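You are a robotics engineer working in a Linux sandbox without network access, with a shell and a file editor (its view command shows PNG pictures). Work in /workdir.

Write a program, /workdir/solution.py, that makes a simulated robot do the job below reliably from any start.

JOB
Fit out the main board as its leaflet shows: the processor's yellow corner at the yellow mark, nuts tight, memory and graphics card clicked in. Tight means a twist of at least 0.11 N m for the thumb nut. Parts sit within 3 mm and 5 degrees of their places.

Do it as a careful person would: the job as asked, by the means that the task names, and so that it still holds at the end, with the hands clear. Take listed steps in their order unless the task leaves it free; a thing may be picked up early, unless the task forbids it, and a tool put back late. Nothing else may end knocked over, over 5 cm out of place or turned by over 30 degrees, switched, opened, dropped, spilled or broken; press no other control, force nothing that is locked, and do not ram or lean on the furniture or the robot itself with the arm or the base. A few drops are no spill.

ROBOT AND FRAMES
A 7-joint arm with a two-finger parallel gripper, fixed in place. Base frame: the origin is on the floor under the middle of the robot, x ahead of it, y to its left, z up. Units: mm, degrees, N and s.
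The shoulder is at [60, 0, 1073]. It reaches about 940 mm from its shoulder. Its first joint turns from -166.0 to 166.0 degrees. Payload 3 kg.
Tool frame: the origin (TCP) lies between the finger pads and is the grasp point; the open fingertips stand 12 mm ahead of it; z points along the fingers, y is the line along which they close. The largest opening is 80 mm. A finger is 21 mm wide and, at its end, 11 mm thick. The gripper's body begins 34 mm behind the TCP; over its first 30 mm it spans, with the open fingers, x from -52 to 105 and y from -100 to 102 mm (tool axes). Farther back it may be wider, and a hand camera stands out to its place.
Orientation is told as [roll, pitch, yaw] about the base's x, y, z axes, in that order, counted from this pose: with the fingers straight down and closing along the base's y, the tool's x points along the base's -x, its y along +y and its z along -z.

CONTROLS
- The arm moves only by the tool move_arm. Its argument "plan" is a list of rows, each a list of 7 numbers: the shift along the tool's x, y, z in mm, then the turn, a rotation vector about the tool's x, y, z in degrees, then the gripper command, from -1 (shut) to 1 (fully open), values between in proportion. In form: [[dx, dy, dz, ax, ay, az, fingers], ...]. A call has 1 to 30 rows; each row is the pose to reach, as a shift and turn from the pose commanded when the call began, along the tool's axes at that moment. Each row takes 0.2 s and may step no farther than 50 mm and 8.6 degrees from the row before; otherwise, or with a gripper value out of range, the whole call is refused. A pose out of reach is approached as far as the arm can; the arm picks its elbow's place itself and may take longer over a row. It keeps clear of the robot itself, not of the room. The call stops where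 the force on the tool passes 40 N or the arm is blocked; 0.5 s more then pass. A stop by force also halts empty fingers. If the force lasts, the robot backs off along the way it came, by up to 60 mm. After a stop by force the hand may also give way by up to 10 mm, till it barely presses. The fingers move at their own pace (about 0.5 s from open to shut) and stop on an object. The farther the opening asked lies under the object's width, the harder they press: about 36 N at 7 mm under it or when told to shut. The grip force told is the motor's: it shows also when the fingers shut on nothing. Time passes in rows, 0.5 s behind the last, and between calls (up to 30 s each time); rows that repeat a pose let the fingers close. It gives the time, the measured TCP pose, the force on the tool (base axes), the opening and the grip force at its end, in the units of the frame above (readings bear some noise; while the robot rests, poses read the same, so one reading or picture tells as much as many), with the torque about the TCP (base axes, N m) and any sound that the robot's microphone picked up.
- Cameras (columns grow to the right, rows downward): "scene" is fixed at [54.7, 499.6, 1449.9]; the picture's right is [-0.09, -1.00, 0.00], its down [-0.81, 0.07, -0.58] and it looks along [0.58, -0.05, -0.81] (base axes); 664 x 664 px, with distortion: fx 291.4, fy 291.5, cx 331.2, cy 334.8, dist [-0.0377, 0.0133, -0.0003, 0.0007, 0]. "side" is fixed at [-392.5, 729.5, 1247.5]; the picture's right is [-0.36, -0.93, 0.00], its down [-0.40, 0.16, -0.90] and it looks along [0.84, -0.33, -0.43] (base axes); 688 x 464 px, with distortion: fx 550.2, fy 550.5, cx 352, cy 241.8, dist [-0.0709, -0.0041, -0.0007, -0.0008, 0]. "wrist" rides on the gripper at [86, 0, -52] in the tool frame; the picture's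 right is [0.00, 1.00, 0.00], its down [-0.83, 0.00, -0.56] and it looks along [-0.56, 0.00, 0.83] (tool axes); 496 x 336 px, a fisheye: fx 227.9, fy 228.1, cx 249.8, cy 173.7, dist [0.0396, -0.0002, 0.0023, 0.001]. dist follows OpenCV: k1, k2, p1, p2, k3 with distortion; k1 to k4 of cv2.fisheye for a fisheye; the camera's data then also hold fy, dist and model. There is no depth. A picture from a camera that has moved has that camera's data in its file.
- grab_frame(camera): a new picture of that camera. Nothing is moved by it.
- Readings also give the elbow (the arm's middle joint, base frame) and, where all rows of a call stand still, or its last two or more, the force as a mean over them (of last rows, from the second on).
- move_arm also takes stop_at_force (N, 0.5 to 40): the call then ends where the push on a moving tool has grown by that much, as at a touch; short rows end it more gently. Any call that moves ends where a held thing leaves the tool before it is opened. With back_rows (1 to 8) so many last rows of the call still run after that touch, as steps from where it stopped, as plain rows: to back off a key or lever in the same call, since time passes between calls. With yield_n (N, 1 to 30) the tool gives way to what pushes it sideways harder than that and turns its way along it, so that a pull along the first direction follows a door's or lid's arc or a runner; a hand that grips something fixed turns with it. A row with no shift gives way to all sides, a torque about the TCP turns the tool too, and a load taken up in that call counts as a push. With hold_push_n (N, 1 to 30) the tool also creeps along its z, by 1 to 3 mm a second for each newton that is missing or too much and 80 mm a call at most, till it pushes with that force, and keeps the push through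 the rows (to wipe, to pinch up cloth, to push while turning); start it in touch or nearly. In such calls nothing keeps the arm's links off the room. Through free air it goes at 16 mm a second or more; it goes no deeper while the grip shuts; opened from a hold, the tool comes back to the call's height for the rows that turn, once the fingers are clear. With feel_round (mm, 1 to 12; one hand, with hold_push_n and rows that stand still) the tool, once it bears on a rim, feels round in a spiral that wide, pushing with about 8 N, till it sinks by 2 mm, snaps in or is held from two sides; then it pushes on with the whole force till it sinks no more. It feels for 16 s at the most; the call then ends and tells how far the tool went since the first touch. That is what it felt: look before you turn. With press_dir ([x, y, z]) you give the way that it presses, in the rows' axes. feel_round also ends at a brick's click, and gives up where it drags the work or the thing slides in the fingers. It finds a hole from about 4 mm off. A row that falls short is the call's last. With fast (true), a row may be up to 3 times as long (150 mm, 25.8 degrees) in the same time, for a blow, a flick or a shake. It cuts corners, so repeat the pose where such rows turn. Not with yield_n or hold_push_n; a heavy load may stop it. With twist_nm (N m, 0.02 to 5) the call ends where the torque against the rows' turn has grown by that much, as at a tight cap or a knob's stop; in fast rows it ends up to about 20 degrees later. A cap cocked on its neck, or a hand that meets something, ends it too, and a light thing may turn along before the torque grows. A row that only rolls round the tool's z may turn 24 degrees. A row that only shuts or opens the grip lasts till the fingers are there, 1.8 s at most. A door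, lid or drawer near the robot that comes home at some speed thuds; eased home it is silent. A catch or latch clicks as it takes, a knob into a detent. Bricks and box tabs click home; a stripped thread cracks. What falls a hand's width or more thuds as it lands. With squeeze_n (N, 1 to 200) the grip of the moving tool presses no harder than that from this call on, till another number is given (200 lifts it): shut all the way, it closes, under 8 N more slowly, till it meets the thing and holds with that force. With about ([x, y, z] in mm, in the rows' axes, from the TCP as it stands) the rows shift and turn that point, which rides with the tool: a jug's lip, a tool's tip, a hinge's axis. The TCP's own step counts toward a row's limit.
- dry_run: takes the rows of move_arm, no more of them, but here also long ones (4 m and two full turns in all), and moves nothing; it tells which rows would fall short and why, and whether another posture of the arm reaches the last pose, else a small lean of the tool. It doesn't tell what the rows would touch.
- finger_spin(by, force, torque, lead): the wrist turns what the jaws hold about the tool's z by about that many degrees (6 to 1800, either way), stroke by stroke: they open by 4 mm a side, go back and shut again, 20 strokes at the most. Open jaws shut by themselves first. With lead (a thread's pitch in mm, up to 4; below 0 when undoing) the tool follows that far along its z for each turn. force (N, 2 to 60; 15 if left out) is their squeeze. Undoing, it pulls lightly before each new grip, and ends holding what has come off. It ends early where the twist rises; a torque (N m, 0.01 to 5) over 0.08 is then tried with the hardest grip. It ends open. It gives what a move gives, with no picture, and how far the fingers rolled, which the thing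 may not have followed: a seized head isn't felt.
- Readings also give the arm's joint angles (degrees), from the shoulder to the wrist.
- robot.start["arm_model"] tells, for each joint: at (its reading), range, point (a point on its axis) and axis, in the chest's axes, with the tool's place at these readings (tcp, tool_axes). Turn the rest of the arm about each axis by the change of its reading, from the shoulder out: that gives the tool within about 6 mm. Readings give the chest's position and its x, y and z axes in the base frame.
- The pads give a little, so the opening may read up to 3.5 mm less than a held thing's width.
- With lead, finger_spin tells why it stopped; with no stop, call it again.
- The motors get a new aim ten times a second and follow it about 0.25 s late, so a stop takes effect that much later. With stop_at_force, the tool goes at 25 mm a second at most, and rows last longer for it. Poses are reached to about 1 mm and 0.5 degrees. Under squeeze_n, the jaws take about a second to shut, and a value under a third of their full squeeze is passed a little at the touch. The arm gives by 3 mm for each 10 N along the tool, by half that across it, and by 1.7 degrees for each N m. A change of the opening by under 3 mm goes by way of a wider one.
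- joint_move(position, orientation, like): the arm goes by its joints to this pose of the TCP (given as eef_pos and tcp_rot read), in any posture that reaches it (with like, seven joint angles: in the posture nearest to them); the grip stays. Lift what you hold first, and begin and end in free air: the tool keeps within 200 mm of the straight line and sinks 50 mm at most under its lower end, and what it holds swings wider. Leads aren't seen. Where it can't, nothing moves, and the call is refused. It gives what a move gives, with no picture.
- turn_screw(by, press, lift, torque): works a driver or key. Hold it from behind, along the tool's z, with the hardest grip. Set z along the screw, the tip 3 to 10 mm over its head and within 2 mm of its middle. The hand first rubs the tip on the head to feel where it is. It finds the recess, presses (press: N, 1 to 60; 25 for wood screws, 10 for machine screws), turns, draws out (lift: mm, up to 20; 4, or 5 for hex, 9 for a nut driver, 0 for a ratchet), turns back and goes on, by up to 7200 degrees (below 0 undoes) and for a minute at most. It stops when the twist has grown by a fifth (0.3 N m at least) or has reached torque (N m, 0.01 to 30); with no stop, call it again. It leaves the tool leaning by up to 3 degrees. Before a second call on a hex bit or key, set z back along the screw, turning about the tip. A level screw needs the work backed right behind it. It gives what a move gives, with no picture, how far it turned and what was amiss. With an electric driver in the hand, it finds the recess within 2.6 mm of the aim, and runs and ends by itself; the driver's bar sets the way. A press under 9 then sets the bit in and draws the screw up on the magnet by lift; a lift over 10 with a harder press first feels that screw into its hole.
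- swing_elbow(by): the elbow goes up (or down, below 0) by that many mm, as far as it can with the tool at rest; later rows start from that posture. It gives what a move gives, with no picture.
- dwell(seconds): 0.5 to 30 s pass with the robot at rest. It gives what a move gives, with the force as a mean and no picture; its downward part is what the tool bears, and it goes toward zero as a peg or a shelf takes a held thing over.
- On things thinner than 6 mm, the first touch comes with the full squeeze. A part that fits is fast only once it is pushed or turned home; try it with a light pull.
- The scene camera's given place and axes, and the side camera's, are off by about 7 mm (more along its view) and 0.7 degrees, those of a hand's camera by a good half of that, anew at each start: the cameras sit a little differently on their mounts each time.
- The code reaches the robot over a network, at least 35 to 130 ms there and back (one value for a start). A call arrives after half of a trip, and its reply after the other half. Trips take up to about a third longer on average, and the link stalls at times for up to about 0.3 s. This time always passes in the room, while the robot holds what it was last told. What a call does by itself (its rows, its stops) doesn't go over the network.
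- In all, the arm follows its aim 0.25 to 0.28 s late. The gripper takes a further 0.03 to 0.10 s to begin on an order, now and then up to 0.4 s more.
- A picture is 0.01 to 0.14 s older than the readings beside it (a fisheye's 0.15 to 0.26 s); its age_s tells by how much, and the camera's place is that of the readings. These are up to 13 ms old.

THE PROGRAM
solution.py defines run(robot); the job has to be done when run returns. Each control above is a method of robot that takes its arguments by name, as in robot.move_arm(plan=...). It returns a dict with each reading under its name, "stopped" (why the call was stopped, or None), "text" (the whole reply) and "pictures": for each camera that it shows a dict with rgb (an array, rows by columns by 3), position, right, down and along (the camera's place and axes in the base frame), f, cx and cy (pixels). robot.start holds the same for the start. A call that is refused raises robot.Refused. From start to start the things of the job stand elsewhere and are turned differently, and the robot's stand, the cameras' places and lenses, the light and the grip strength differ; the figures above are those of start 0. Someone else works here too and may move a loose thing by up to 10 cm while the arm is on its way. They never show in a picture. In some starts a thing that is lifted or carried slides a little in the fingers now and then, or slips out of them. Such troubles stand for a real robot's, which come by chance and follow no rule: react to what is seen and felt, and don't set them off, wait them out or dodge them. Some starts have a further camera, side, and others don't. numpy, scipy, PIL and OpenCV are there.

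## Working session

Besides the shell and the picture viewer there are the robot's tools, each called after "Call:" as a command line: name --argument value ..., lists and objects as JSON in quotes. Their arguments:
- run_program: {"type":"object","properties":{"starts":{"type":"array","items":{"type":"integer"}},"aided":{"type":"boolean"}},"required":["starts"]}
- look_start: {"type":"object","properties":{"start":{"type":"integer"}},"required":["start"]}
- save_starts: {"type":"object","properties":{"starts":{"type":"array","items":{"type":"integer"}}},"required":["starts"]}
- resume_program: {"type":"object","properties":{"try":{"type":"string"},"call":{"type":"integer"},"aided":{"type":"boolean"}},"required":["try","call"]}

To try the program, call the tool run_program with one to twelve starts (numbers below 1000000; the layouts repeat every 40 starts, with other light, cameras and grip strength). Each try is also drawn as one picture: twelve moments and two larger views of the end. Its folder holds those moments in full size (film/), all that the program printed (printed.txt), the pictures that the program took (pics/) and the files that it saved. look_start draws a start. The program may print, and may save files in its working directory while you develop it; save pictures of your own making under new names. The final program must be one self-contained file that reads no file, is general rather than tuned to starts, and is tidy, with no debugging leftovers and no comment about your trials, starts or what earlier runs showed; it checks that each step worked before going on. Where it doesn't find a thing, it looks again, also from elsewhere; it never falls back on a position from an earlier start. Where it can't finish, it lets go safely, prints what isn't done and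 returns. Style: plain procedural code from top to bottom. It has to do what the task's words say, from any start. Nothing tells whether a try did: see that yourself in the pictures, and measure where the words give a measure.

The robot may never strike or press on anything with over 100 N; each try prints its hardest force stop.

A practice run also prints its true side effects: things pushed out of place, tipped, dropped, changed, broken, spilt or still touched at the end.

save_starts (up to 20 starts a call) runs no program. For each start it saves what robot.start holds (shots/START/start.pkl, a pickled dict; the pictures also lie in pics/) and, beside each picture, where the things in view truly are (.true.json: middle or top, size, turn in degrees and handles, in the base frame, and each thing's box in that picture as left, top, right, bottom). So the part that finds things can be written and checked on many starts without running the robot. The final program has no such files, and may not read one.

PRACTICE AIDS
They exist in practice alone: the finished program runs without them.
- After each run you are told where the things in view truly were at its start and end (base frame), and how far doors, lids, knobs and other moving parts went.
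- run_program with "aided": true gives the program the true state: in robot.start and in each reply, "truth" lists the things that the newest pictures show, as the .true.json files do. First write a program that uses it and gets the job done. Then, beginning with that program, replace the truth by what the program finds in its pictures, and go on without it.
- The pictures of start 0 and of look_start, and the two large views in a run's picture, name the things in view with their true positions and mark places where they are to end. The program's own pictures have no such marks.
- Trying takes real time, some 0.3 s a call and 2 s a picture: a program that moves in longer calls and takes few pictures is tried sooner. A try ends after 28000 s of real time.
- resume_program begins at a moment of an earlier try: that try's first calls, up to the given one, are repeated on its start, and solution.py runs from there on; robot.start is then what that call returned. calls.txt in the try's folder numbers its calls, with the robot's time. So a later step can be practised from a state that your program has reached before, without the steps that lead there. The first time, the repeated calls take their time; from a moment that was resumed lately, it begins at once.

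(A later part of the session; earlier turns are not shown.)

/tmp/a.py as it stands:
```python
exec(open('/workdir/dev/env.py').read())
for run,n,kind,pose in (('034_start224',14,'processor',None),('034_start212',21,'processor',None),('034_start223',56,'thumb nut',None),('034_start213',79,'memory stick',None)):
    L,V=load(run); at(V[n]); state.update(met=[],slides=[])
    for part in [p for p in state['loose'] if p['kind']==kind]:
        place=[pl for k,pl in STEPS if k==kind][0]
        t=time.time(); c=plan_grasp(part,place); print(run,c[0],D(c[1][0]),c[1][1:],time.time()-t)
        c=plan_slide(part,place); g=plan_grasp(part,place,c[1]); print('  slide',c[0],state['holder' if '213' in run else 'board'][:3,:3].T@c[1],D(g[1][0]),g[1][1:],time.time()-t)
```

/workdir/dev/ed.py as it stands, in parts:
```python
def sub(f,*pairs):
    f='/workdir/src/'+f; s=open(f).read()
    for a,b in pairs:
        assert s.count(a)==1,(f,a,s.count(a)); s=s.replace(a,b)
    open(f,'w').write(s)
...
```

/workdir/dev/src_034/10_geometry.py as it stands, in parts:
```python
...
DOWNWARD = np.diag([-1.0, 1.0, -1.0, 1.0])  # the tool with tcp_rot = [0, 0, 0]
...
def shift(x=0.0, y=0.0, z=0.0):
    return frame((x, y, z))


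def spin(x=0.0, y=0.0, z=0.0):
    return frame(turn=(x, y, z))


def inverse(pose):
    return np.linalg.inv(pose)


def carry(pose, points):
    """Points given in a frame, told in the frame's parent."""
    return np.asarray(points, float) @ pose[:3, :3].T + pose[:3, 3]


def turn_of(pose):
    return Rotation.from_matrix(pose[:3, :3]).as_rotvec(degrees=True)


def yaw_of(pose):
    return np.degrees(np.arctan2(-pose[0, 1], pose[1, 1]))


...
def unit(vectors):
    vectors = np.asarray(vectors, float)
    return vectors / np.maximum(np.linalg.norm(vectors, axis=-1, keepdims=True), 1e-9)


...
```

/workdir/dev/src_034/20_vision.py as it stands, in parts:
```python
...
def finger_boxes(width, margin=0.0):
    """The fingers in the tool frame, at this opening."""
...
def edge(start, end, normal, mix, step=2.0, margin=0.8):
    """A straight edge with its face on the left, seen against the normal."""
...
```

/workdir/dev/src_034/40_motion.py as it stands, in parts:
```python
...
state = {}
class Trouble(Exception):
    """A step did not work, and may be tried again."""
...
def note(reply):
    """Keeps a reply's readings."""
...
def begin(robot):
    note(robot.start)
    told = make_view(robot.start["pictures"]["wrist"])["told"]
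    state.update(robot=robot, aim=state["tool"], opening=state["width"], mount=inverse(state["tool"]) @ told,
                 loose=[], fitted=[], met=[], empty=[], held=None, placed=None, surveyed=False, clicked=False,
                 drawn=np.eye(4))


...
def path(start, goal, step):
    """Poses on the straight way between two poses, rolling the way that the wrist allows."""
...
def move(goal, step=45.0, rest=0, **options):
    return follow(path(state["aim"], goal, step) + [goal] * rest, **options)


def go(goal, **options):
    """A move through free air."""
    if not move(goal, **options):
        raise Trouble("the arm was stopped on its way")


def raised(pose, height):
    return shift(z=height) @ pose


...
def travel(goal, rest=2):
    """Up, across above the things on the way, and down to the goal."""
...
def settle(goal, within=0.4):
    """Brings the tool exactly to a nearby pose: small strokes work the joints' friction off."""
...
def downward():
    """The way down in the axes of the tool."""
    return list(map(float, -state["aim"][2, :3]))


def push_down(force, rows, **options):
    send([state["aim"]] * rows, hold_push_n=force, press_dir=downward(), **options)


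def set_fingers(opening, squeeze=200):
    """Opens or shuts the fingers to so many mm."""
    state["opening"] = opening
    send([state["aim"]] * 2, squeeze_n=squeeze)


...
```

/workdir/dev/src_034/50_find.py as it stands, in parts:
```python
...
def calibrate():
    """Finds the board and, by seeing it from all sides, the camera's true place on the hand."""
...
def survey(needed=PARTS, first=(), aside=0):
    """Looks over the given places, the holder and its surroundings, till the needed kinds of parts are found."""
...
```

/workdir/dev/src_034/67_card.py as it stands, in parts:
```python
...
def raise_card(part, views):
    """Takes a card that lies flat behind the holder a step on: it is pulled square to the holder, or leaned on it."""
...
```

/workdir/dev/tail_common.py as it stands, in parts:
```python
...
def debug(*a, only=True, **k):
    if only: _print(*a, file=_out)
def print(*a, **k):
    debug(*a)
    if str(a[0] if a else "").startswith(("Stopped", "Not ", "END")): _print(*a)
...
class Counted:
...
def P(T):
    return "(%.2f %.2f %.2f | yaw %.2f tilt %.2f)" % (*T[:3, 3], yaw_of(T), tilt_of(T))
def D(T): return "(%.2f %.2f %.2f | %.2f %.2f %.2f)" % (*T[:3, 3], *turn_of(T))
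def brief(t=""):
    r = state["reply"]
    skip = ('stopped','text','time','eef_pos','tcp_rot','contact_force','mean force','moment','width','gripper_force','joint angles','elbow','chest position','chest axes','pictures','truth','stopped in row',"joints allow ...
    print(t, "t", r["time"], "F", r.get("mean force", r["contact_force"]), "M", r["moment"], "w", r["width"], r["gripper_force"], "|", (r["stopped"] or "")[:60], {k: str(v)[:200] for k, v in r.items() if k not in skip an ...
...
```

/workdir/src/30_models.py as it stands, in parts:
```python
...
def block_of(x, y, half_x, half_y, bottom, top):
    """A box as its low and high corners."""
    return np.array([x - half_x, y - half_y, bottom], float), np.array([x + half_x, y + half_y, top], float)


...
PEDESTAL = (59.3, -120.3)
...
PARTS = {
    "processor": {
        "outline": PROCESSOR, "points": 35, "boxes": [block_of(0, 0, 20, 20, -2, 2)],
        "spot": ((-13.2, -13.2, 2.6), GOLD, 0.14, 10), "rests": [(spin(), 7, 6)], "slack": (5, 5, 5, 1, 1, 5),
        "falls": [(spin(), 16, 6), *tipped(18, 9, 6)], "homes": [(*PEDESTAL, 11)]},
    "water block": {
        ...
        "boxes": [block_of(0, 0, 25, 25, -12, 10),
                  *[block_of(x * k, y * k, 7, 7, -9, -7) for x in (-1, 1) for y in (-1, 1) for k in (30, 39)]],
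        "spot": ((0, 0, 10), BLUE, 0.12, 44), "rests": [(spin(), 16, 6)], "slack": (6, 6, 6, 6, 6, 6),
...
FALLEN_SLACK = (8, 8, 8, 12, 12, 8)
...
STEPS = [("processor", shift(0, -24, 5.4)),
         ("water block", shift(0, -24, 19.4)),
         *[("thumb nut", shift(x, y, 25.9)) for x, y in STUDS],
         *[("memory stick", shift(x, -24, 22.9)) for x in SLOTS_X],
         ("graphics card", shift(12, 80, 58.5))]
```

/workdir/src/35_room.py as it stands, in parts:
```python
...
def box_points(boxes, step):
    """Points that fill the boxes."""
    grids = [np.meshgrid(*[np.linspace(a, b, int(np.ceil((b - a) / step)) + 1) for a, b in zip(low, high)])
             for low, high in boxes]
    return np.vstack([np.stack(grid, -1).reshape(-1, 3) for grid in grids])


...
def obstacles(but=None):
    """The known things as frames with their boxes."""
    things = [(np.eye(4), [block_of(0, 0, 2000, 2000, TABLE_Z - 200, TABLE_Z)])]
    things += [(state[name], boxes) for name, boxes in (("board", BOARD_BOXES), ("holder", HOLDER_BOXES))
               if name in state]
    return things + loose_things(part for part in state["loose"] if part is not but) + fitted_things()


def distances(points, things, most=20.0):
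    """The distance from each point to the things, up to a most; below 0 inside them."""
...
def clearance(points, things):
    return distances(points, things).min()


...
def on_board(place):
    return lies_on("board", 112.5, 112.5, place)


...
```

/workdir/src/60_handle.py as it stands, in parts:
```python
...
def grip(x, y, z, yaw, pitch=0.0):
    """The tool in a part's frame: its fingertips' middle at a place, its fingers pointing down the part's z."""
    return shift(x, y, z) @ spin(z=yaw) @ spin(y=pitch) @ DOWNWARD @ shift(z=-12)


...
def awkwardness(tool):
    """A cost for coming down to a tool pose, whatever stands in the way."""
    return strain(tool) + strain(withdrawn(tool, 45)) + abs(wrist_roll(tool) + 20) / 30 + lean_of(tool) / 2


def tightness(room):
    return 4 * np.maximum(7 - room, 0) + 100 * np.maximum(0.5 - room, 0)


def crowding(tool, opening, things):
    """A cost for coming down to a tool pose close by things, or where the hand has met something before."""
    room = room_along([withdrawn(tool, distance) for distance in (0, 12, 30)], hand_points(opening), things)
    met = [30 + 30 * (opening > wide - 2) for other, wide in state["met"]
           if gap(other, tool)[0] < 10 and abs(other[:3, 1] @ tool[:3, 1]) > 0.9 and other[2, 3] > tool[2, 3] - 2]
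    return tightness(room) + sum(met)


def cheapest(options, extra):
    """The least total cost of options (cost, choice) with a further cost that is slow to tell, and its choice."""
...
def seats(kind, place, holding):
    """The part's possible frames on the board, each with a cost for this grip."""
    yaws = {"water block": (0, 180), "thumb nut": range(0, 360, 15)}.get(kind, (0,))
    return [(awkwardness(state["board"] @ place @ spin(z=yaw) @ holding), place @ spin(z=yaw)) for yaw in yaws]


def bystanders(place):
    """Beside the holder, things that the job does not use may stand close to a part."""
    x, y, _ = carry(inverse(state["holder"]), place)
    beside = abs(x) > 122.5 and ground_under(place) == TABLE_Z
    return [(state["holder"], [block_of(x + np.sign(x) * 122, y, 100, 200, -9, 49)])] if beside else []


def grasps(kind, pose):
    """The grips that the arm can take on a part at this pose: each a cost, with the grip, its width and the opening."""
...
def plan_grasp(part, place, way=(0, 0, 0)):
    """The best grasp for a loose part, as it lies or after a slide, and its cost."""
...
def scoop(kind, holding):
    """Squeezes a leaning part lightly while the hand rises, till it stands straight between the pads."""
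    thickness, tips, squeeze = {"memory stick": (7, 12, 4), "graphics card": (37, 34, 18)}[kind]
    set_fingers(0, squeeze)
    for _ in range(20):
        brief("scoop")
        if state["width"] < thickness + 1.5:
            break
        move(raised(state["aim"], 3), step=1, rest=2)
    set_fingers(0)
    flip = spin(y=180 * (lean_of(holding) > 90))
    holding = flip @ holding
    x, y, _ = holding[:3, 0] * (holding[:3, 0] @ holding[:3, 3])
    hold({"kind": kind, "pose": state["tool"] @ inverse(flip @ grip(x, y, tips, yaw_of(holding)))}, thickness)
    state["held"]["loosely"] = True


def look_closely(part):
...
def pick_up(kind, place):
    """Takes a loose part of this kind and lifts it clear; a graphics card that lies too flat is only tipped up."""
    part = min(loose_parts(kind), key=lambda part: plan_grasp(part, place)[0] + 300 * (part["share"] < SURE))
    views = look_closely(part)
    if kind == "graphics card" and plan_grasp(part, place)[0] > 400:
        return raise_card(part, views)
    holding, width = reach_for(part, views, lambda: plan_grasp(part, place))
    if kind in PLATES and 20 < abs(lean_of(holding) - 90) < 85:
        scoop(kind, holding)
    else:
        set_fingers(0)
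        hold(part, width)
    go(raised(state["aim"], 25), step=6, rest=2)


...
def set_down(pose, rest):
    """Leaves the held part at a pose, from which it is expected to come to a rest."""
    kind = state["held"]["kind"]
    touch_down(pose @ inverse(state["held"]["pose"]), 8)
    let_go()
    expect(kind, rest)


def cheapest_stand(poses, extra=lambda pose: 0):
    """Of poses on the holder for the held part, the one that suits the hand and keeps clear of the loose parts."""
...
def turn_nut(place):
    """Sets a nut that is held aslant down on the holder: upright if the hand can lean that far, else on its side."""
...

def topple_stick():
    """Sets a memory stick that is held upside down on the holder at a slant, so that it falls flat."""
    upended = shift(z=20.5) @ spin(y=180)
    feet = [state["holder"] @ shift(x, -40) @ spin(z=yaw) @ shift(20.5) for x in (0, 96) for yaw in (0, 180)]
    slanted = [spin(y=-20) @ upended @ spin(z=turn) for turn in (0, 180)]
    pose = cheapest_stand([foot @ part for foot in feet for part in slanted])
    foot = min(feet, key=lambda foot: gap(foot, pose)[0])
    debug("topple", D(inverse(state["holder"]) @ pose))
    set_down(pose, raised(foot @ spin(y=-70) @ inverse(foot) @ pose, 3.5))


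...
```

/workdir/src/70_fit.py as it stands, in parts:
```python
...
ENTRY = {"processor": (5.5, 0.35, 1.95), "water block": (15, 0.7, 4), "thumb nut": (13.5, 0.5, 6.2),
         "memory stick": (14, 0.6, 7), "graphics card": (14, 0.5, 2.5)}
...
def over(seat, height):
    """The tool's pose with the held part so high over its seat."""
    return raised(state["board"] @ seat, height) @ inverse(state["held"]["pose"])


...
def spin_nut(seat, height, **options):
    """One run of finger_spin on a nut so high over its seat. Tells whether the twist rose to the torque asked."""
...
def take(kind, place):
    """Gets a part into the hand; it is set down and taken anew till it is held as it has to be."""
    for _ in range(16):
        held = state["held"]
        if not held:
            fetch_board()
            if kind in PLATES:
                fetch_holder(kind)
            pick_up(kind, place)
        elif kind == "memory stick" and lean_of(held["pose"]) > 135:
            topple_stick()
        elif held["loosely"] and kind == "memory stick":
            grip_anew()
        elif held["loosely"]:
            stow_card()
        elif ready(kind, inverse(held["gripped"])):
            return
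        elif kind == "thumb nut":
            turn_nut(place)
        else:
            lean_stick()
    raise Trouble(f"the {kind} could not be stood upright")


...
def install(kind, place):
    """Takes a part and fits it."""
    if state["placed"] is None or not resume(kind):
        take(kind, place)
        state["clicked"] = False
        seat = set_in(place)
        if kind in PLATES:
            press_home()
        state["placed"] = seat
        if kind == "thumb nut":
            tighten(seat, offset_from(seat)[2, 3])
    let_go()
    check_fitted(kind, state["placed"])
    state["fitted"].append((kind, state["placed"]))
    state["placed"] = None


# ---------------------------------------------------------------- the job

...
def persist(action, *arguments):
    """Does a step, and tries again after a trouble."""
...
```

```bash
cd /workdir; cat > src/62_slide.py <<'E'


# ---------------------------------------------------------------- sliding a wedged part free

def open_ways(part):
    """The level slides that the things round a part leave open to it, but none toward the table's edge."""
    pose, things = part["pose"], obstacles(but=part) + bystanders(part["pose"][:3, 3])
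    points = carry(pose, box_points([(low + 0.7, high - 0.7) for low, high in PARTS[part["kind"]]["boxes"]], 2.5))
    ground = state["board" if on_board(pose[:3, 3]) else "holder"]
    headings = np.array([carry(spin(z=yaw_of(ground) + turn), (1, 0, 0)) for turn in range(0, 360, 15)])
    ways = headings[:, None] * np.array([*range(4, 20), *range(20, 61, 4)])[:, None]
    room = np.array([distances(points + line[:, None], things, 1.0).min(1) for line in ways])
    ways = ways[np.minimum.accumulate(room, 1) > min(clearance(points, things), 0) - 0.3]
    depths = carry(inverse(state["holder"]) @ state["drawn"], np.vstack([ways, (0, 0, 0)]) + pose[:3, 3])[:, 1]
    return ways[on_board(pose[:3, 3]) | (depths[:-1] > min(depths[-1], -130))]


def plan_slide(part, place):
    """The slide that best frees a part for a grasp, and the cost of both."""
    ways, things, middle = open_ways(part), obstacles(but=part), part["pose"][:3, 3]
    efforts = 70 + 1.5 * np.linalg.norm(ways, axis=1)
    for start, heading in state["slides"]:
        efforts += 70 * (np.linalg.norm(start - middle) < 2.5) * (unit(ways) @ heading > 0.9)
    hopes = np.full(len(ways), np.inf)
    for cost, (holding, _, opening) in grasps(part["kind"], part["pose"]):
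        tips = box_points([(high - (21, 12, 0), high) for _, high in finger_boxes(opening)[:2]], 6)
        room = distances(carry(part["pose"] @ holding, tips) + ways[:, None], things, 7.0).min(1)
        hopes = np.minimum(hopes, cost + tightness(room))
    best = np.argsort(efforts + hopes)[:15]
    return cheapest(zip(efforts[best], ways[best]), lambda way: plan_grasp(part, place, way)[0])


def draw_along(tool, way, force, name):
    """Lowers the shut fingertips onto a thing, and draws it along with a light push."""
    set_fingers(0)
    travel(raised(tool, 20))
    settle(raised(tool, 12), 0.8)
    if move(raised(tool, -6), step=2, stop_at_force=4):
        raise Trouble(f"the {name} is not felt where it was seen")
    brief("on top " + D(inverse(tool) @ state["tool"]))
    push_down(force, 3)
    move(shift(*way) @ state["aim"], step=min(np.linalg.norm(way) / 8, 4), rest=3, hold_push_n=force, press_dir=downward())
    brief("drawn " + D(inverse(shift(*way) @ tool) @ state["tool"]))
    go(raised(state["aim"], 45), step=5, rest=2)


def slide_free(part, way):
    """Slides a part under the fingertips; a lying nut rolls, and so goes half as far as they do."""
    kind, pose, stroke = part["kind"], part["pose"], way
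    middle = carry(pose, (0, 0, 7 * (kind == "thumb nut")))
    if kind == "thumb nut" and abs(pose[2, 2]) < 0.7:
        stroke = 2 * way - pose[:3, 2] * (1, 1, 0) * (way @ pose[:3, 2])
        stroke *= min(1, 18 / np.linalg.norm(stroke - way + 1e-6) / 2)
    points = carry(pose, box_points(PARTS[kind]["boxes"], 2.5))
    top = points[np.linalg.norm(points[:, :2] - middle[:2], axis=1) < 8, 2].max()
    tools = [grip(middle[0] + x, middle[1] + y, top + abs(pitch) / 6, yaw, pitch) for pitch in (0, -20, 20)
             for x, y in ((0, 0), (4, 0), (-4, 0), (0, 4), (0, -4)) for yaw in range(0, 360, 15)]
    things = obstacles(but=part) + bystanders(middle)
    cost, tool = cheapest([(awkwardness(tool) + 3 * np.linalg.norm(carry(tool, (0, 0, 12))[:2] - middle[:2]), tool)
                           for tool in tools],
                          lambda tool: max(crowding(shift(*(k * stroke)) @ tool, 0, things) for k in (0, 0.5, 1)))
    debug("slide", kind, way, stroke, round(cost), P(tool @ DOWNWARD))
    state["slides"].append((pose[:3, 3], unit(way)))
    if cost > 400:
        raise Trouble(f"the {kind} cannot be reached where it lies")
    draw_along(tool, stroke, 4, kind)
    part.update(pose=shift(*way) @ pose, slack=FALLEN_SLACK)
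E
cat > /tmp/e.py <<'E'
exec(open('/workdir/dev/ed.py').read())
sub('30_models.py',('block_of(x * k, y * k, 7, 7, -9, -7)','block_of(x * k, y * k, 7, 7, -10, -6.5)'))
sub('40_motion.py',('''loose=[], fitted=[], met=[], empty=[], held=None, placed=None, surveyed=False, clicked=False,
                 drawn=np.eye(4))''','''loose=[], fitted=[], met=[], slides=[], empty=[], held=None, placed=None, surveyed=False,
                 clicked=False, drawn=np.eye(4))'''))
sub('60_handle.py',('''    """Takes a loose part of this kind and lifts it clear; a graphics card that lies too flat is only tipped up."""''',
'''    """Takes a loose part of this kind and lifts it clear. One that offers no grip is only slid free, or tipped up."""'''),
('''    if kind == "graphics card" and plan_grasp(part, place)[0] > 400:
        return raise_card(part, views)
''','''    cost = plan_grasp(part, place)[0]
    if kind == "graphics card" and cost > 400:
        return raise_card(part, views)
    if kind != "graphics card" and cost > 170 and len(state["slides"]) < 12:
        effort, way = plan_slide(part, place)
        debug("direct", round(cost), "slide", effort)
        if effort < cost:
            return slide_free(part, way)
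'''),
('''def topple_stick():''','''def stand_processor():
    """Sets a processor that is held off its middle or aslant down on its stand."""
    pose = cheapest_stand([state["holder"] @ shift(*PEDESTAL, 11.6) @ spin(z=yaw) for yaw in range(0, 360, 90)])
    set_down(pose, pose)


def topple_stick():'''))
sub('67_card.py',('''    set_fingers(0)
    travel(raised(tool, 20))
    if move(raised(tool, -5), step=2, stop_at_force=4):
        raise Trouble("the graphics card is not felt where it was seen")
    follow(path(state["aim"], shift(*way) @ state["aim"], 4), hold_push_n=8, press_dir=downward())
    brief("pulled " + D(inverse(tool) @ state["tool"]))
    go(raised(state["aim"], 45), step=5, rest=2)
''','''    draw_along(tool, way, 8, "graphics card")
'''))
sub('70_fit.py',('''        elif kind == "thumb nut":
            turn_nut(place)
''','''        elif kind == "thumb nut":
            turn_nut(place)
        elif kind == "processor":
            stand_processor()
'''),
('''    state["placed"] = None


''','''    state.update(placed=None, slides=[])


'''))
E
python3 /tmp/e.py; python3 /tmp/a.py
cat > dev/t_drop.py <<'E'


# ======== drop test: parts are let fall on the way to the board, and have to be got back
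rng = np.random.default_rng()
def drop_on_way(place):
    kind = state["held"]["kind"]
    seat = cheapest(seats(kind, place, inverse(state["held"]["pose"])), lambda seat: crowding(over(seat, 4), state["width"] + 9, obstacles()))[1]
    goal = over(seat, ENTRY[kind][0] + 18)
    global follow
    real, got = follow, []
    follow = lambda poses, **o: got.append(poses) or True
    travel(goal); follow = real
    poses = got[0]
    rows = [row for before, pose in zip([state["aim"], *poses], poses) for row in path(before, pose, 48)][:-2]
    k = int(np.clip(round(len(rows) * rng.uniform(LOW, 1.1)), 2, len(rows)))
    rows = (rows + rows[-1:] * 3)[:k + 2]
    plan = []
    for i, pose in enumerate(rows):
        step = inverse(state["aim"]) @ pose
        plan.append([*map(float, step[:3, 3]), *map(float, turn_of(step)), -1.0 if i < k - 1 else float((state["held"]["width"] + 7) / 40 - 1)])
    note(state["robot"].move_arm(plan=plan[:30])); state["aim"] = state["tool"]
    set_fingers(0)
    print("DROPPED", kind, "row", k, "of", len(rows) - 2, P(state["tool"]))
def drops(kind, place, count):
    for i in range(count):
        persist(take, kind, place)
        if i: print("REGAINED", kind)
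        drop_on_way(place)
        state["slides"] = []; state["met"] = []
        persist(recover)
    persist(take, kind, place)
    print("REGAINED", kind)
def quick_tighten(seat, height):
    state["held"] = None
    spin_nut(seat, height, by=400, force=20, torque=0.08)
def trial(robot):
    global tighten, check_fitted
    begin(Counted(robot)); calibrate(); survey()
    tighten = quick_tighten; check_fitted = lambda kind, seat: None
    try:
        for index, (kind, place) in enumerate(STEPS[:len(COUNTS)]):
            debug("=====", kind)
            if kind not in ("processor", "graphics card"): persist(clear_holder)
            if COUNTS[index]: drops(kind, place, COUNTS[index])
            if index < len(COUNTS) - 1: persist(install, kind, place)
    except (Trouble, Impasse, robot.Refused) as trouble:
        print(f"Stopped: {trouble}.")
E
printf 'LOW = 0.55\nCOUNTS = [7]\n' > /tmp/cfg.py; ./build.sh dev/tail_common.py dev/t_drop.py /tmp/cfg.py
```

```text
034_start224 189.4356192769045 (-9.00 0.00 10.00 | 180.00 -0.00 0.00) (40, 52) 3.0419323444366455
  slide 254.54801404317274 [0. 7. 0.] (0.00 0.00 10.00 | 180.00 -0.00 0.00) (40, 43) 59.20922827720642
034_start212 369.171566307925 (0.00 0.00 10.00 | 127.28 -127.28 -0.00) (40, 43) 3.4116945266723633
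  slide 138.85294450480788 [10.   17.32  0.  ] (0.00 0.00 8.50 | 180.00 -0.00 0.00) (40, 52) 19.06414294242859
034_start223 646.8946760201835 (6.00 9.00 0.00 | 90.00 -0.00 -0.00) (26, 38) 3.0451836585998535
  slide 302.6339184689688 [-16.  -0.   0.] (0.00 11.50 14.00 | 69.28 -69.28 69.28) (15, 21) 29.71352529525757
034_start213 559.5100121910973 (11.24 -22.49 0.00 | 63.18 -78.03 -78.03) (41, 47) 0.6341853141784668
  slide 635.5000856098934 [3.46 2.   0.  ] (11.24 -22.49 0.00 | 63.18 -78.03 -78.03) (41, 47) 14.89069151878357
```

Call:
run_program --starts '[300,303,304,305,306,307,308,309,310,311,312,313]'

```text
start 300: the program ran to its end; ended at 719 s after 309 calls; force stops 1, the hardest at 40 N; side effects: mb cpu is still touched; picture: runs/035_start300/film.png
truly, at the start (base frame, mm): main board middle [482.0, 377.0, 765.0], turned -142.0 degrees; processor middle [316.0, 505.0, 760.0], turned -46.0 degrees; water block middle [416.0, 608.0, 767.0], turned 164.0 degrees; thumb nut middle [238.0, 624.0, 762.0], turned 57.0 degrees; thumb nut middle [141.0, 552.0, 753.0], turned 40.0 degrees; thumb nut middle [223.0, 577.0, 762.0], turned 56.0 degrees; thumb nut middle [247.0, 542.0, 762.0], turned -83.0 degrees; memory stick middle [289.0, 699.0, 769.0], turned -46.0 degrees; memory stick middle [324.0, 663.0, 769.0], turned -46.0 degrees; graphics card middle [445.0, 714.0, 805.0], turned -46.0 degrees; arcade stick case middle [37.0, 829.0, 786.0], turned -45.0 degrees
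truly, at the end (base frame, mm): main board middle [476.0, 380.0, 765.0], turned -141.0 degrees; processor middle [463.0, 399.0, 797.0], turned -141.0 degrees; water block middle [416.0, 608.0, 767.0], turned 164.0 degrees; thumb nut middle [238.0, 624.0, 762.0], turned 57.0 degrees; thumb nut middle [141.0, 552.0, 753.0], turned 40.0 degrees; thumb nut middle [223.0, 577.0, 762.0], turned 56.0 degrees; thumb nut middle [247.0, 542.0, 762.0], turned -83.0 degrees; memory stick middle [289.0, 699.0, 769.0], turned -46.0 degrees; memory stick middle [324.0, 663.0, 769.0], turned -46.0 degrees; graphics card middle [445.0, 714.0, 805.0], turned -46.0 degrees; parts holder middle [361.0, 631.0, 759.0], turned -46.0 degrees; keycap middle [630.0, 202.0, 746.0], turned -39.0 degrees; keycap middle [669.0, 240.0, 746.0], turned -50.0 degrees; keycap middle [591.0, 163.0, 746.0], turned -50.0 degrees; keycap middle [708.0, 279.0, 746.0], turned -39.0 degrees; keycap middle [667.0, 165.0, 746.0], turned -45.0 degrees
END real 1250 cpu 186 {'grab_frame': (84, 112), 'move_arm': (225, 328)} fitted 0

start 303: the program ran to its end; ended at 913 s after 346 calls; force stops 1, the hardest at 40 N; side effects: mb board is still touched; picture: runs/035_start303/film.png
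truly, at the start (base frame, mm): main board middle [682.0, 441.0, 765.0], turned 43.0 degrees; processor middle [382.0, 457.0, 760.0], turned -42.0 degrees; water block middle [465.0, 567.0, 767.0], turned -62.0 degrees; thumb nut middle [204.0, 591.0, 753.0], turned 140.0 degrees; thumb nut middle [221.0, 505.0, 753.0], turned 170.0 degrees; thumb nut middle [277.0, 483.0, 753.0], turned 118.0 degrees; thumb nut middle [374.0, 524.0, 762.0], turned 174.0 degrees; memory stick middle [342.0, 649.0, 769.0], turned -42.0 degrees; memory stick middle [379.0, 615.0, 769.0], turned -42.0 degrees; graphics card middle [496.0, 674.0, 805.0], turned -42.0 degrees; parts holder middle [418.0, 586.0, 759.0], turned -42.0 degrees
truly, at the end (base frame, mm): main board middle [641.0, 397.0, 765.0], turned 43.0 degrees; processor middle [659.0, 381.0, 774.0], turned 43.0 degrees; water block middle [465.0, 567.0, 767.0], turned -62.0 degrees; thumb nut middle [204.0, 591.0, 753.0], turned 140.0 degrees; thumb nut middle [221.0, 505.0, 753.0], turned 170.0 degrees; thumb nut middle [277.0, 483.0, 753.0], turned 118.0 degrees; thumb nut middle [374.0, 524.0, 762.0], turned 174.0 degrees; memory stick middle [342.0, 649.0, 769.0], turned -42.0 degrees; memory stick middle [379.0, 615.0, 769.0], turned -42.0 degrees; graphics card middle [496.0, 674.0, 805.0], turned -42.0 degrees; keycap middle [814.0, 244.0, 746.0], turned -39.0 degrees; keycap middle [775.0, 205.0, 746.0], turned -50.0 degrees; keycap middle [736.0, 166.0, 746.0], turned -39.0 degrees; keycap middle [697.0, 127.0, 746.0], turned -50.0 degrees; keycap middle [851.0, 207.0, 746.0], turned -45.0 degrees; keycap middle [812.0, 168.0, 746.0], turned -42.0 degrees
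Stopped: the fingers missed the processor.
END real 1640 cpu 325 {'grab_frame': (92, 111), 'move_arm': (254, 376)} fitted 0

start 304: the program ran to its end; ended at 591 s after 238 calls; force stops 1, the hardest at 40 N; side effects: mb cpu is still touched; picture: runs/035_start304/film.png
truly, at the start (base frame, mm): main board middle [571.0, 282.0, 765.0], turned -46.0 degrees; processor middle [299.0, 384.0, 760.0], turned -45.0 degrees; water block middle [441.0, 423.0, 759.0], turned -164.0 degrees; thumb nut middle [275.0, 670.0, 753.0], turned -51.0 degrees; thumb nut middle [220.0, 613.0, 753.0], turned -151.0 degrees; thumb nut middle [297.0, 495.0, 762.0], turned 68.0 degrees; thumb nut middle [216.0, 480.0, 762.0], turned 141.0 degrees; memory stick middle [268.0, 577.0, 769.0], turned -45.0 degrees; memory stick middle [304.0, 542.0, 769.0], turned -45.0 degrees; graphics card middle [424.0, 595.0, 805.0], turned -45.0 degrees
truly, at the end (base frame, mm): main board middle [560.0, 275.0, 765.0], turned -46.0 degrees; processor middle [544.0, 259.0, 797.0], turned -46.0 degrees; water block middle [441.0, 423.0, 759.0], turned -164.0 degrees; thumb nut middle [275.0, 670.0, 753.0], turned -51.0 degrees; thumb nut middle [220.0, 613.0, 753.0], turned -151.0 degrees; thumb nut middle [297.0, 495.0, 762.0], turned 68.0 degrees; thumb nut middle [216.0, 480.0, 762.0], turned 141.0 degrees; memory stick middle [268.0, 577.0, 769.0], turned -45.0 degrees; memory stick middle [304.0, 542.0, 769.0], turned -45.0 degrees; graphics card middle [424.0, 595.0, 805.0], turned -45.0 degrees; keycap middle [704.0, 134.0, 746.0], turned -50.0 degrees; keycap middle [665.0, 95.0, 746.0], turned -39.0 degrees; keycap middle [743.0, 173.0, 746.0],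 turned -39.0 degrees; keycap middle [626.0, 57.0, 746.0], turned -50.0 degrees; keycap middle [741.0, 98.0, 746.0], turned -42.0 degrees; keycap middle [702.0, 59.0, 746.0], turned -45.0 degrees
END real 1124 cpu 173 {'grab_frame': (59, 80), 'move_arm': (179, 270)} fitted 0

start 305: the program ran to its end; ended at 739 s after 311 calls; force stops 0; side effects: mb board is still touched; picture: runs/035_start305/film.png
truly, at the start (base frame, mm): main board middle [508.0, 414.0, 765.0], turned -37.0 degrees; processor middle [249.0, 449.0, 760.0], turned -45.0 degrees; water block middle [323.0, 545.0, 767.0], turned -45.0 degrees; thumb nut middle [120.0, 663.0, 753.0], turned 155.0 degrees; thumb nut middle [92.0, 616.0, 753.0], turned 42.0 degrees; thumb nut middle [104.0, 504.0, 753.0], turned 72.0 degrees; thumb nut middle [232.0, 498.0, 762.0], turned 174.0 degrees; memory stick middle [218.0, 643.0, 769.0], turned -45.0 degrees; memory stick middle [254.0, 608.0, 769.0], turned -45.0 degrees; graphics card middle [374.0, 661.0, 805.0], turned -45.0 degrees; keycap middle [556.0, 127.0, 746.0], turned -50.0 degrees; keycap middle [593.0, 91.0, 746.0], turned -42.0 degrees; keycap middle [595.0, 166.0, 746.0], turned -39.0 degrees; keycap middle [631.0, 129.0, 746.0], turned -45.0 degrees; keycap middle [634.0, 205.0, 746.0], turned -50.0 degrees; keycap middle [670.0, 168.0, 746.0], turned -42.0 degrees
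truly, at the end (base frame, mm): main board middle [498.0, 409.0, 765.0], turned -36.0 degrees; processor middle [486.0, 395.0, 774.0], turned -35.0 degrees; water block middle [323.0, 545.0, 767.0], turned -45.0 degrees; thumb nut middle [120.0, 663.0, 753.0], turned 155.0 degrees; thumb nut middle [92.0, 616.0, 753.0], turned 42.0 degrees; thumb nut middle [104.0, 504.0, 753.0], turned 72.0 degrees; thumb nut middle [232.0, 498.0, 762.0], turned 174.0 degrees; memory stick middle [218.0, 643.0, 769.0], turned -45.0 degrees; memory stick middle [254.0, 608.0, 769.0], turned -45.0 degrees; graphics card middle [374.0, 661.0, 805.0], turned -45.0 degrees; keycap middle [672.0, 244.0, 746.0], turned -39.0 degrees; parts holder middle [292.0, 577.0, 759.0], turned -45.0 degrees; leaflet middle [621.0, 739.0, 873.0], turned -50.0 degrees; large knob middle [788.0, 177.0, 748.0], turned -45.0 degrees; small knob middle [829.0, 136.0, 748.0], turned -45.0 degrees
Stopped: the fingers missed the processor.
END real 1315 cpu 214 {'grab_frame': (86, 102), 'move_arm': (225, 325)} fitted 0

start 306: the program ran to its end; ended at 795 s after 289 calls; force stops 0; side effects: mb board is still touched; mb cpu is still touched; picture: runs/035_start306/film.png
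truly, at the start (base frame, mm): main board middle [641.0, 488.0, 765.0], turned -149.0 degrees; processor middle [370.0, 525.0, 760.0], turned -45.0 degrees; water block middle [444.0, 621.0, 767.0], turned -45.0 degrees; thumb nut middle [349.0, 799.0, 753.0], turned 72.0 degrees; thumb nut middle [271.0, 730.0, 753.0], turned 172.0 degrees; thumb nut middle [288.0, 555.0, 762.0], turned -85.0 degrees; thumb nut middle [252.0, 563.0, 753.0], turned -45.0 degrees; memory stick middle [339.0, 719.0, 769.0], turned -45.0 degrees; memory stick middle [374.0, 684.0, 769.0], turned -45.0 degrees; graphics card middle [494.0, 737.0, 805.0], turned -45.0 degrees; parts holder middle [412.0, 653.0, 759.0], turned -45.0 degrees
truly, at the end (base frame, mm): main board middle [602.0, 464.0, 765.0], turned -144.0 degrees; processor middle [512.0, 497.0, 782.0], turned -111.0 degrees; water block middle [444.0, 621.0, 767.0], turned -45.0 degrees; thumb nut middle [349.0, 799.0, 753.0], turned 72.0 degrees; thumb nut middle [271.0, 730.0, 753.0], turned 172.0 degrees; thumb nut middle [288.0, 555.0, 762.0], turned -85.0 degrees; thumb nut middle [252.0, 563.0, 753.0], turned -45.0 degrees; memory stick middle [339.0, 719.0, 769.0], turned -45.0 degrees; memory stick middle [374.0, 684.0, 769.0], turned -45.0 degrees; graphics card middle [494.0, 737.0, 805.0], turned -45.0 degrees; parts holder middle [412.0, 653.0, 759.0], turned -45.0 degrees; keycap middle [736.0, 237.0, 746.0], turned -39.0 degrees; keycap middle [775.0, 276.0, 746.0], turned -50.0 degrees; keycap middle [697.0, 198.0, 746.0], turned -50.0 degrees; keycap middle [814.0, 315.0, 746.0], turned -39.0 degrees; leaflet middle [796.0, 774.0, 873.0], turned -44.0 degrees
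Stopped: the fingers missed the processor.
END real 1533 cpu 280 {'grab_frame': (99, 122), 'move_arm': (190, 331)} fitted 0

start 307: the program ran to its end; ended at 827 s after 303 calls; force stops 0; side effects: mb cpu is still touched; picture: runs/035_start307/film.png
truly, at the start (base frame, mm): main board middle [541.0, 309.0, 765.0], turned -69.0 degrees; processor middle [334.0, 419.0, 760.0], turned -45.0 degrees; water block middle [406.0, 553.0, 766.0], turned 134.0 degrees; thumb nut middle [170.0, 561.0, 753.0], turned 74.0 degrees; thumb nut middle [119.0, 544.0, 753.0], turned 171.0 degrees; thumb nut middle [191.0, 454.0, 753.0], turned 131.0 degrees; thumb nut middle [245.0, 435.0, 753.0], turned -154.0 degrees; memory stick middle [304.0, 613.0, 769.0], turned -45.0 degrees; memory stick middle [339.0, 577.0, 769.0], turned -45.0 degrees; graphics card middle [459.0, 631.0, 805.0], turned -45.0 degrees; arcade stick case middle [108.0, 759.0, 786.0], turned -45.0 degrees
truly, at the end (base frame, mm): main board middle [534.0, 306.0, 765.0], turned -68.0 degrees; processor middle [514.0, 299.0, 800.0], turned -68.0 degrees; water block middle [406.0, 553.0, 766.0], turned 134.0 degrees; thumb nut middle [170.0, 561.0, 753.0], turned 74.0 degrees; thumb nut middle [119.0, 544.0, 753.0], turned 171.0 degrees; thumb nut middle [191.0, 454.0, 753.0], turned 131.0 degrees; thumb nut middle [245.0, 435.0, 753.0], turned -154.0 degrees; memory stick middle [304.0, 613.0, 769.0], turned -45.0 degrees; memory stick middle [339.0, 577.0, 769.0], turned -45.0 degrees; graphics card middle [459.0, 631.0, 805.0], turned -45.0 degrees; keycap middle [701.0, 131.0, 746.0], turned -39.0 degrees; keycap middle [662.0, 92.0, 746.0], turned -50.0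 degrees; keycap middle [740.0, 170.0, 746.0], turned -50.0 degrees; keycap middle [779.0, 209.0, 746.0], turned -39.0 degrees; parts holder middle [377.0, 547.0, 759.0], turned -45.0 degrees; keycap middle [738.0, 94.0, 746.0], turned -45.0 degrees
END real 1595 cpu 301 {'grab_frame': (83, 108), 'move_arm': (220, 343)} fitted 0

start 308: the program ran to its end; ended at 1754 s after 576 calls; force stops 1, the hardest at 40 N; side effects: mb board is still touched; picture: runs/035_start308/film.png
truly, at the start (base frame, mm): main board middle [723.0, 344.0, 765.0], turned 57.0 degrees; processor middle [442.0, 443.0, 760.0], turned -45.0 degrees; water block middle [561.0, 504.0, 762.0], turned -23.0 degrees; thumb nut middle [240.0, 517.0, 753.0], turned -60.0 degrees; thumb nut middle [340.0, 618.0, 753.0], turned -133.0 degrees; thumb nut middle [391.0, 524.0, 762.0], turned 129.0 degrees; thumb nut middle [421.0, 507.0, 762.0], turned -66.0 degrees; memory stick middle [411.0, 637.0, 769.0], turned -45.0 degrees; memory stick middle [446.0, 601.0, 769.0], turned -45.0 degrees; graphics card middle [566.0, 655.0, 805.0], turned -45.0 degrees; keycap middle [733.0, 92.0, 746.0], turned -50.0 degrees; parts holder middle [484.0, 571.0, 759.0], turned -45.0 degrees; keycap middle [771.0, 131.0, 746.0], turned -39.0 degrees
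truly, at the end (base frame, mm): main board middle [694.0, 311.0, 765.0], turned 55.0 degrees; processor middle [717.0, 302.0, 774.0], turned 55.0 degrees; water block middle [561.0, 504.0, 762.0], turned -23.0 degrees; thumb nut middle [240.0, 517.0, 753.0], turned -60.0 degrees; thumb nut middle [340.0, 618.0, 753.0], turned -133.0 degrees; thumb nut middle [391.0, 524.0, 762.0], turned 129.0 degrees; thumb nut middle [421.0, 507.0, 762.0], turned -66.0 degrees; memory stick middle [411.0, 637.0, 769.0], turned -45.0 degrees; memory stick middle [446.0, 601.0, 769.0], turned -45.0 degrees; graphics card middle [566.0, 655.0, 805.0], turned -45.0 degrees; keycap middle [810.0, 170.0, 746.0], turned -50.0 degrees; keycap middle [849.0, 209.0, 746.0], turned -39.0 degrees; keycap middle [771.0, 131.0, 746.0], turned -39.0 degrees; keycap middle [733.0, 92.0, 746.0], turned -50.0 degrees; keycap middle [847.0, 133.0, 746.0], turned -42.0 degrees; keycap middle [886.0, 172.0, 746.0], turned -45.0 degrees
Stopped: the fingers missed the processor.
END real 2432 cpu 705 {'grab_frame': (181, 202), 'move_arm': (395, 625)} fitted 0

start 309: the program ran to its end; ended at 1894 s after 678 calls; force stops 0; side effects: mb board is still touched; picture: runs/035_start309/film.png
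truly, at the start (base frame, mm): main board middle [726.0, 351.0, 765.0], turned -172.0 degrees; processor middle [483.0, 450.0, 760.0], turned -43.0 degrees; water block middle [526.0, 528.0, 765.0], turned -133.0 degrees; thumb nut middle [291.0, 593.0, 753.0], turned 81.0 degrees; thumb nut middle [424.0, 585.0, 762.0], turned 43.0 degrees; thumb nut middle [408.0, 481.0, 762.0], turned 174.0 degrees; thumb nut middle [408.0, 401.0, 753.0], turned -124.0 degrees; memory stick middle [444.0, 642.0, 769.0], turned -43.0 degrees; memory stick middle [481.0, 609.0, 769.0], turned -43.0 degrees; graphics card middle [599.0, 666.0, 805.0], turned -43.0 degrees
truly, at the end (base frame, mm): main board middle [685.0, 319.0, 765.0], turned -164.0 degrees; processor middle [677.0, 346.0, 774.0], turned -164.0 degrees; water block middle [537.0, 500.0, 762.0], turned -134.0 degrees; thumb nut middle [291.0, 593.0, 753.0], turned 81.0 degrees; thumb nut middle [424.0, 585.0, 762.0], turned 43.0 degrees; thumb nut middle [408.0, 481.0, 762.0], turned 174.0 degrees; thumb nut middle [408.0, 401.0, 753.0], turned -124.0 degrees; memory stick middle [444.0, 642.0, 769.0], turned -43.0 degrees; memory stick middle [481.0, 609.0, 769.0], turned -43.0 degrees; graphics card middle [599.0, 666.0, 805.0], turned -43.0 degrees; keycap middle [846.0, 205.0, 746.0], turned -50.0 degrees; keycap middle [807.0, 166.0, 746.0], turned -39.0 degrees; keycap middle [768.0, 127.0, 746.0], turned -50.0 degrees; keycap middle [882.0, 168.0, 746.0], turned -42.0 degrees; keycap middle [844.0, 129.0, 746.0], turned -45.0 degrees; keycap middle [921.0, 207.0, 746.0], turned -45.0 degrees
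Stopped: the fingers missed the processor.
END real 2400 cpu 649 {'grab_frame': (192, 222), 'move_arm': (486, 705)} fitted 0

start 310: the program ran to its end; ended at 907 s after 346 calls; force stops 0; side effects: mb board is still touched; picture: runs/035_start310/film.png
truly, at the start (base frame, mm): main board middle [655.0, 367.0, 765.0], turned 119.0 degrees; processor middle [422.0, 475.0, 760.0], turned -43.0 degrees; water block middle [492.0, 574.0, 767.0], turned -43.0 degrees; thumb nut middle [249.0, 501.0, 753.0], turned 58.0 degrees; thumb nut middle [395.0, 561.0, 762.0], turned -159.0 degrees; thumb nut middle [359.0, 428.0, 753.0], turned 50.0 degrees; thumb nut middle [412.0, 530.0, 762.0], turned -101.0 degrees; memory stick middle [383.0, 667.0, 769.0], turned -43.0 degrees; memory stick middle [419.0, 633.0, 769.0], turned -43.0 degrees; graphics card middle [537.0, 692.0, 805.0], turned -43.0 degrees
truly, at the end (base frame, mm): main board middle [671.0, 374.0, 765.0], turned 119.0 degrees; processor middle [687.0, 383.0, 774.0], turned 119.0 degrees; water block middle [492.0, 574.0, 767.0], turned -43.0 degrees; thumb nut middle [249.0, 501.0, 753.0], turned 58.0 degrees; thumb nut middle [395.0, 561.0, 762.0], turned -159.0 degrees; thumb nut middle [359.0, 428.0, 753.0], turned 50.0 degrees; thumb nut middle [412.0, 530.0, 762.0], turned -101.0 degrees; memory stick middle [383.0, 667.0, 769.0], turned -43.0 degrees; memory stick middle [419.0, 633.0, 769.0], turned -43.0 degrees; graphics card middle [537.0, 692.0, 805.0], turned -43.0 degrees; keycap middle [814.0, 244.0, 746.0], turned -39.0 degrees; keycap middle [775.0, 205.0, 746.0], turned -50.0 degrees; keycap middle [736.0, 166.0, 746.0], turned -39.0 degrees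; keycap middle [851.0, 207.0, 746.0], turned -45.0 degrees; keycap middle [812.0, 168.0, 746.0], turned -42.0 degrees; keycap middle [697.0, 127.0, 746.0], turned -50.0 degrees
Stopped: the fingers missed the processor.
END real 1621 cpu 316 {'grab_frame': (100, 121), 'move_arm': (246, 373)} fitted 0

start 311: the program ran to its end; ended at 1106 s after 434 calls; force stops 0; side effects: mb board is still touched; picture: runs/035_start311/film.png
truly, at the start (base frame, mm): main board middle [556.0, 423.0, 765.0], turned -67.0 degrees; processor middle [310.0, 554.0, 760.0], turned -37.0 degrees; water block middle [388.0, 651.0, 767.0], turned 150.0 degrees; thumb nut middle [139.0, 586.0, 753.0], turned 34.0 degrees; thumb nut middle [160.0, 656.0, 762.0], turned -141.0 degrees; thumb nut middle [279.0, 582.0, 762.0], turned -123.0 degrees; thumb nut middle [272.0, 640.0, 762.0], turned -103.0 degrees; memory stick middle [252.0, 741.0, 769.0], turned -37.0 degrees; memory stick middle [292.0, 711.0, 769.0], turned -37.0 degrees; graphics card middle [403.0, 781.0, 805.0], turned -37.0 degrees
truly, at the end (base frame, mm): main board middle [533.0, 417.0, 765.0], turned -65.0 degrees; processor middle [517.0, 410.0, 774.0], turned -63.0 degrees; water block middle [388.0, 651.0, 767.0], turned 150.0 degrees; thumb nut middle [139.0, 586.0, 753.0], turned 34.0 degrees; thumb nut middle [160.0, 656.0, 762.0], turned -141.0 degrees; thumb nut middle [279.0, 582.0, 762.0], turned -123.0 degrees; thumb nut middle [272.0, 640.0, 762.0], turned -103.0 degrees; memory stick middle [252.0, 741.0, 769.0], turned -37.0 degrees; memory stick middle [292.0, 711.0, 769.0], turned -37.0 degrees; graphics card middle [403.0, 781.0, 805.0], turned -37.0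 degrees; keycap middle [665.0, 237.0, 746.0], turned -39.0 degrees; keycap middle [704.0, 276.0, 746.0], turned -50.0 degrees; keycap middle [626.0, 198.0, 746.0], turned -50.0 degrees; keycap middle [743.0, 315.0, 746.0], turned -39.0 degrees; keycap middle [702.0, 200.0, 746.0], turned -45.0 degrees; keycap middle [741.0, 239.0, 746.0], turned -42.0 degrees
Stopped: the fingers missed the processor.
END real 1734 cpu 327 {'grab_frame': (114, 142), 'move_arm': (320, 464)} fitted 0

start 312: the program ran to its end; ended at 723 s after 264 calls; force stops 0; side effects: mb cpu is still touched; picture: runs/035_start312/film.png
truly, at the start (base frame, mm): main board middle [523.0, 359.0, 765.0], turned 75.0 degrees; processor middle [337.0, 501.0, 760.0], turned -44.0 degrees; water block middle [409.0, 597.0, 767.0], turned -44.0 degrees; thumb nut middle [239.0, 594.0, 762.0], turned -130.0 degrees; thumb nut middle [120.0, 637.0, 753.0], turned 9.0 degrees; thumb nut middle [289.0, 569.0, 762.0], turned -46.0 degrees; thumb nut middle [233.0, 502.0, 753.0], turned -106.0 degrees; memory stick middle [303.0, 694.0, 769.0], turned -44.0 degrees; memory stick middle [338.0, 659.0, 769.0], turned -44.0 degrees; graphics card middle [458.0, 714.0, 805.0], turned -44.0 degrees; parts holder middle [377.0, 629.0, 759.0], turned -44.0 degrees
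truly, at the end (base frame, mm): main board middle [523.0, 359.0, 765.0], turned 75.0 degrees; processor middle [545.0, 352.0, 798.0], turned 76.0 degrees; water block middle [409.0, 597.0, 767.0], turned -44.0 degrees; thumb nut middle [239.0, 594.0, 762.0], turned -130.0 degrees; thumb nut middle [120.0, 637.0, 753.0], turned 9.0 degrees; thumb nut middle [289.0, 569.0, 762.0], turned -46.0 degrees; thumb nut middle [233.0, 502.0, 753.0], turned -106.0 degrees; memory stick middle [303.0, 694.0, 769.0], turned -44.0 degrees; memory stick middle [338.0, 659.0, 769.0], turned -44.0 degrees; graphics card middle [458.0, 714.0, 805.0], turned -44.0 degrees; keycap middle [669.0, 240.0, 746.0], turned -50.0 degrees; keycap middle [630.0, 202.0, 746.0], turned -39.0 degrees; keycap middle [708.0, 279.0, 746.0], turned -39.0 degrees; keycap middle [591.0, 163.0, 746.0], turned -50.0 degrees; keycap middle [706.0, 204.0, 746.0], turned -42.0 degrees; keycap middle [667.0, 165.0, 746.0], turned -45.0 degrees
END real 1347 cpu 225 {'grab_frame': (72, 90), 'move_arm': (192, 307)} fitted 0

start 313: the program ran to its end; ended at 386 s after 161 calls; force stops 0; side effects: none; picture: runs/035_start313/film.png
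truly, at the start (base frame, mm): main board middle [563.0, 262.0, 765.0], turned 1.0 degrees; processor middle [308.0, 386.0, 760.0], turned -47.0 degrees; water block middle [385.0, 479.0, 767.0], turned -47.0 degrees; thumb nut middle [203.0, 462.0, 762.0], turned 62.0 degrees; thumb nut middle [182.0, 575.0, 753.0], turned 45.0 degrees; thumb nut middle [234.0, 433.0, 762.0], turned 48.0 degrees; thumb nut middle [257.0, 459.0, 762.0], turned 51.0 degrees; memory stick middle [283.0, 580.0, 769.0], turned -47.0 degrees; memory stick middle [317.0, 544.0, 769.0], turned -47.0 degrees; graphics card middle [439.0, 593.0, 805.0], turned -47.0 degrees; parts holder middle [354.0, 512.0, 759.0], turned -47.0 degrees; arcade stick case middle [73.0, 723.0, 786.0], turned -45.0 degrees
truly, at the end (base frame, mm): main board middle [558.0, 261.0, 765.0], turned 2.0 degrees; processor middle [473.0, 272.0, 774.0], turned -7.0 degrees; water block middle [385.0, 479.0, 767.0], turned -47.0 degrees; thumb nut middle [203.0, 462.0, 762.0], turned 62.0 degrees; thumb nut middle [182.0, 575.0, 753.0], turned 45.0 degrees; thumb nut middle [234.0, 433.0, 762.0], turned 48.0 degrees; thumb nut middle [257.0, 459.0, 762.0], turned 51.0 degrees; memory stick middle [283.0, 580.0, 769.0], turned -47.0 degrees; memory stick middle [317.0, 544.0, 769.0], turned -47.0 degrees; graphics card middle [439.0, 593.0, 805.0], turned -47.0 degrees; parts holder middle [354.0, 512.0, 759.0], turned -47.0 degrees; keycap middle [665.0, 95.0, 746.0], turned -39.0 degrees; keycap middle [626.0, 57.0, 746.0], turned -50.0 degrees; keycap middle [704.0, 134.0, 746.0], turned -50.0 degrees; keycap middle [743.0, 173.0, 746.0], turned -39.0 degrees; leaflet middle [666.0, 627.0, 873.0], turned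 -44.0 degrees
Stopped: the arm was stopped on its way.
END real 572 cpu 83 {'grab_frame': (38, 54), 'move_arm': (123, 184)} fitted 0
```

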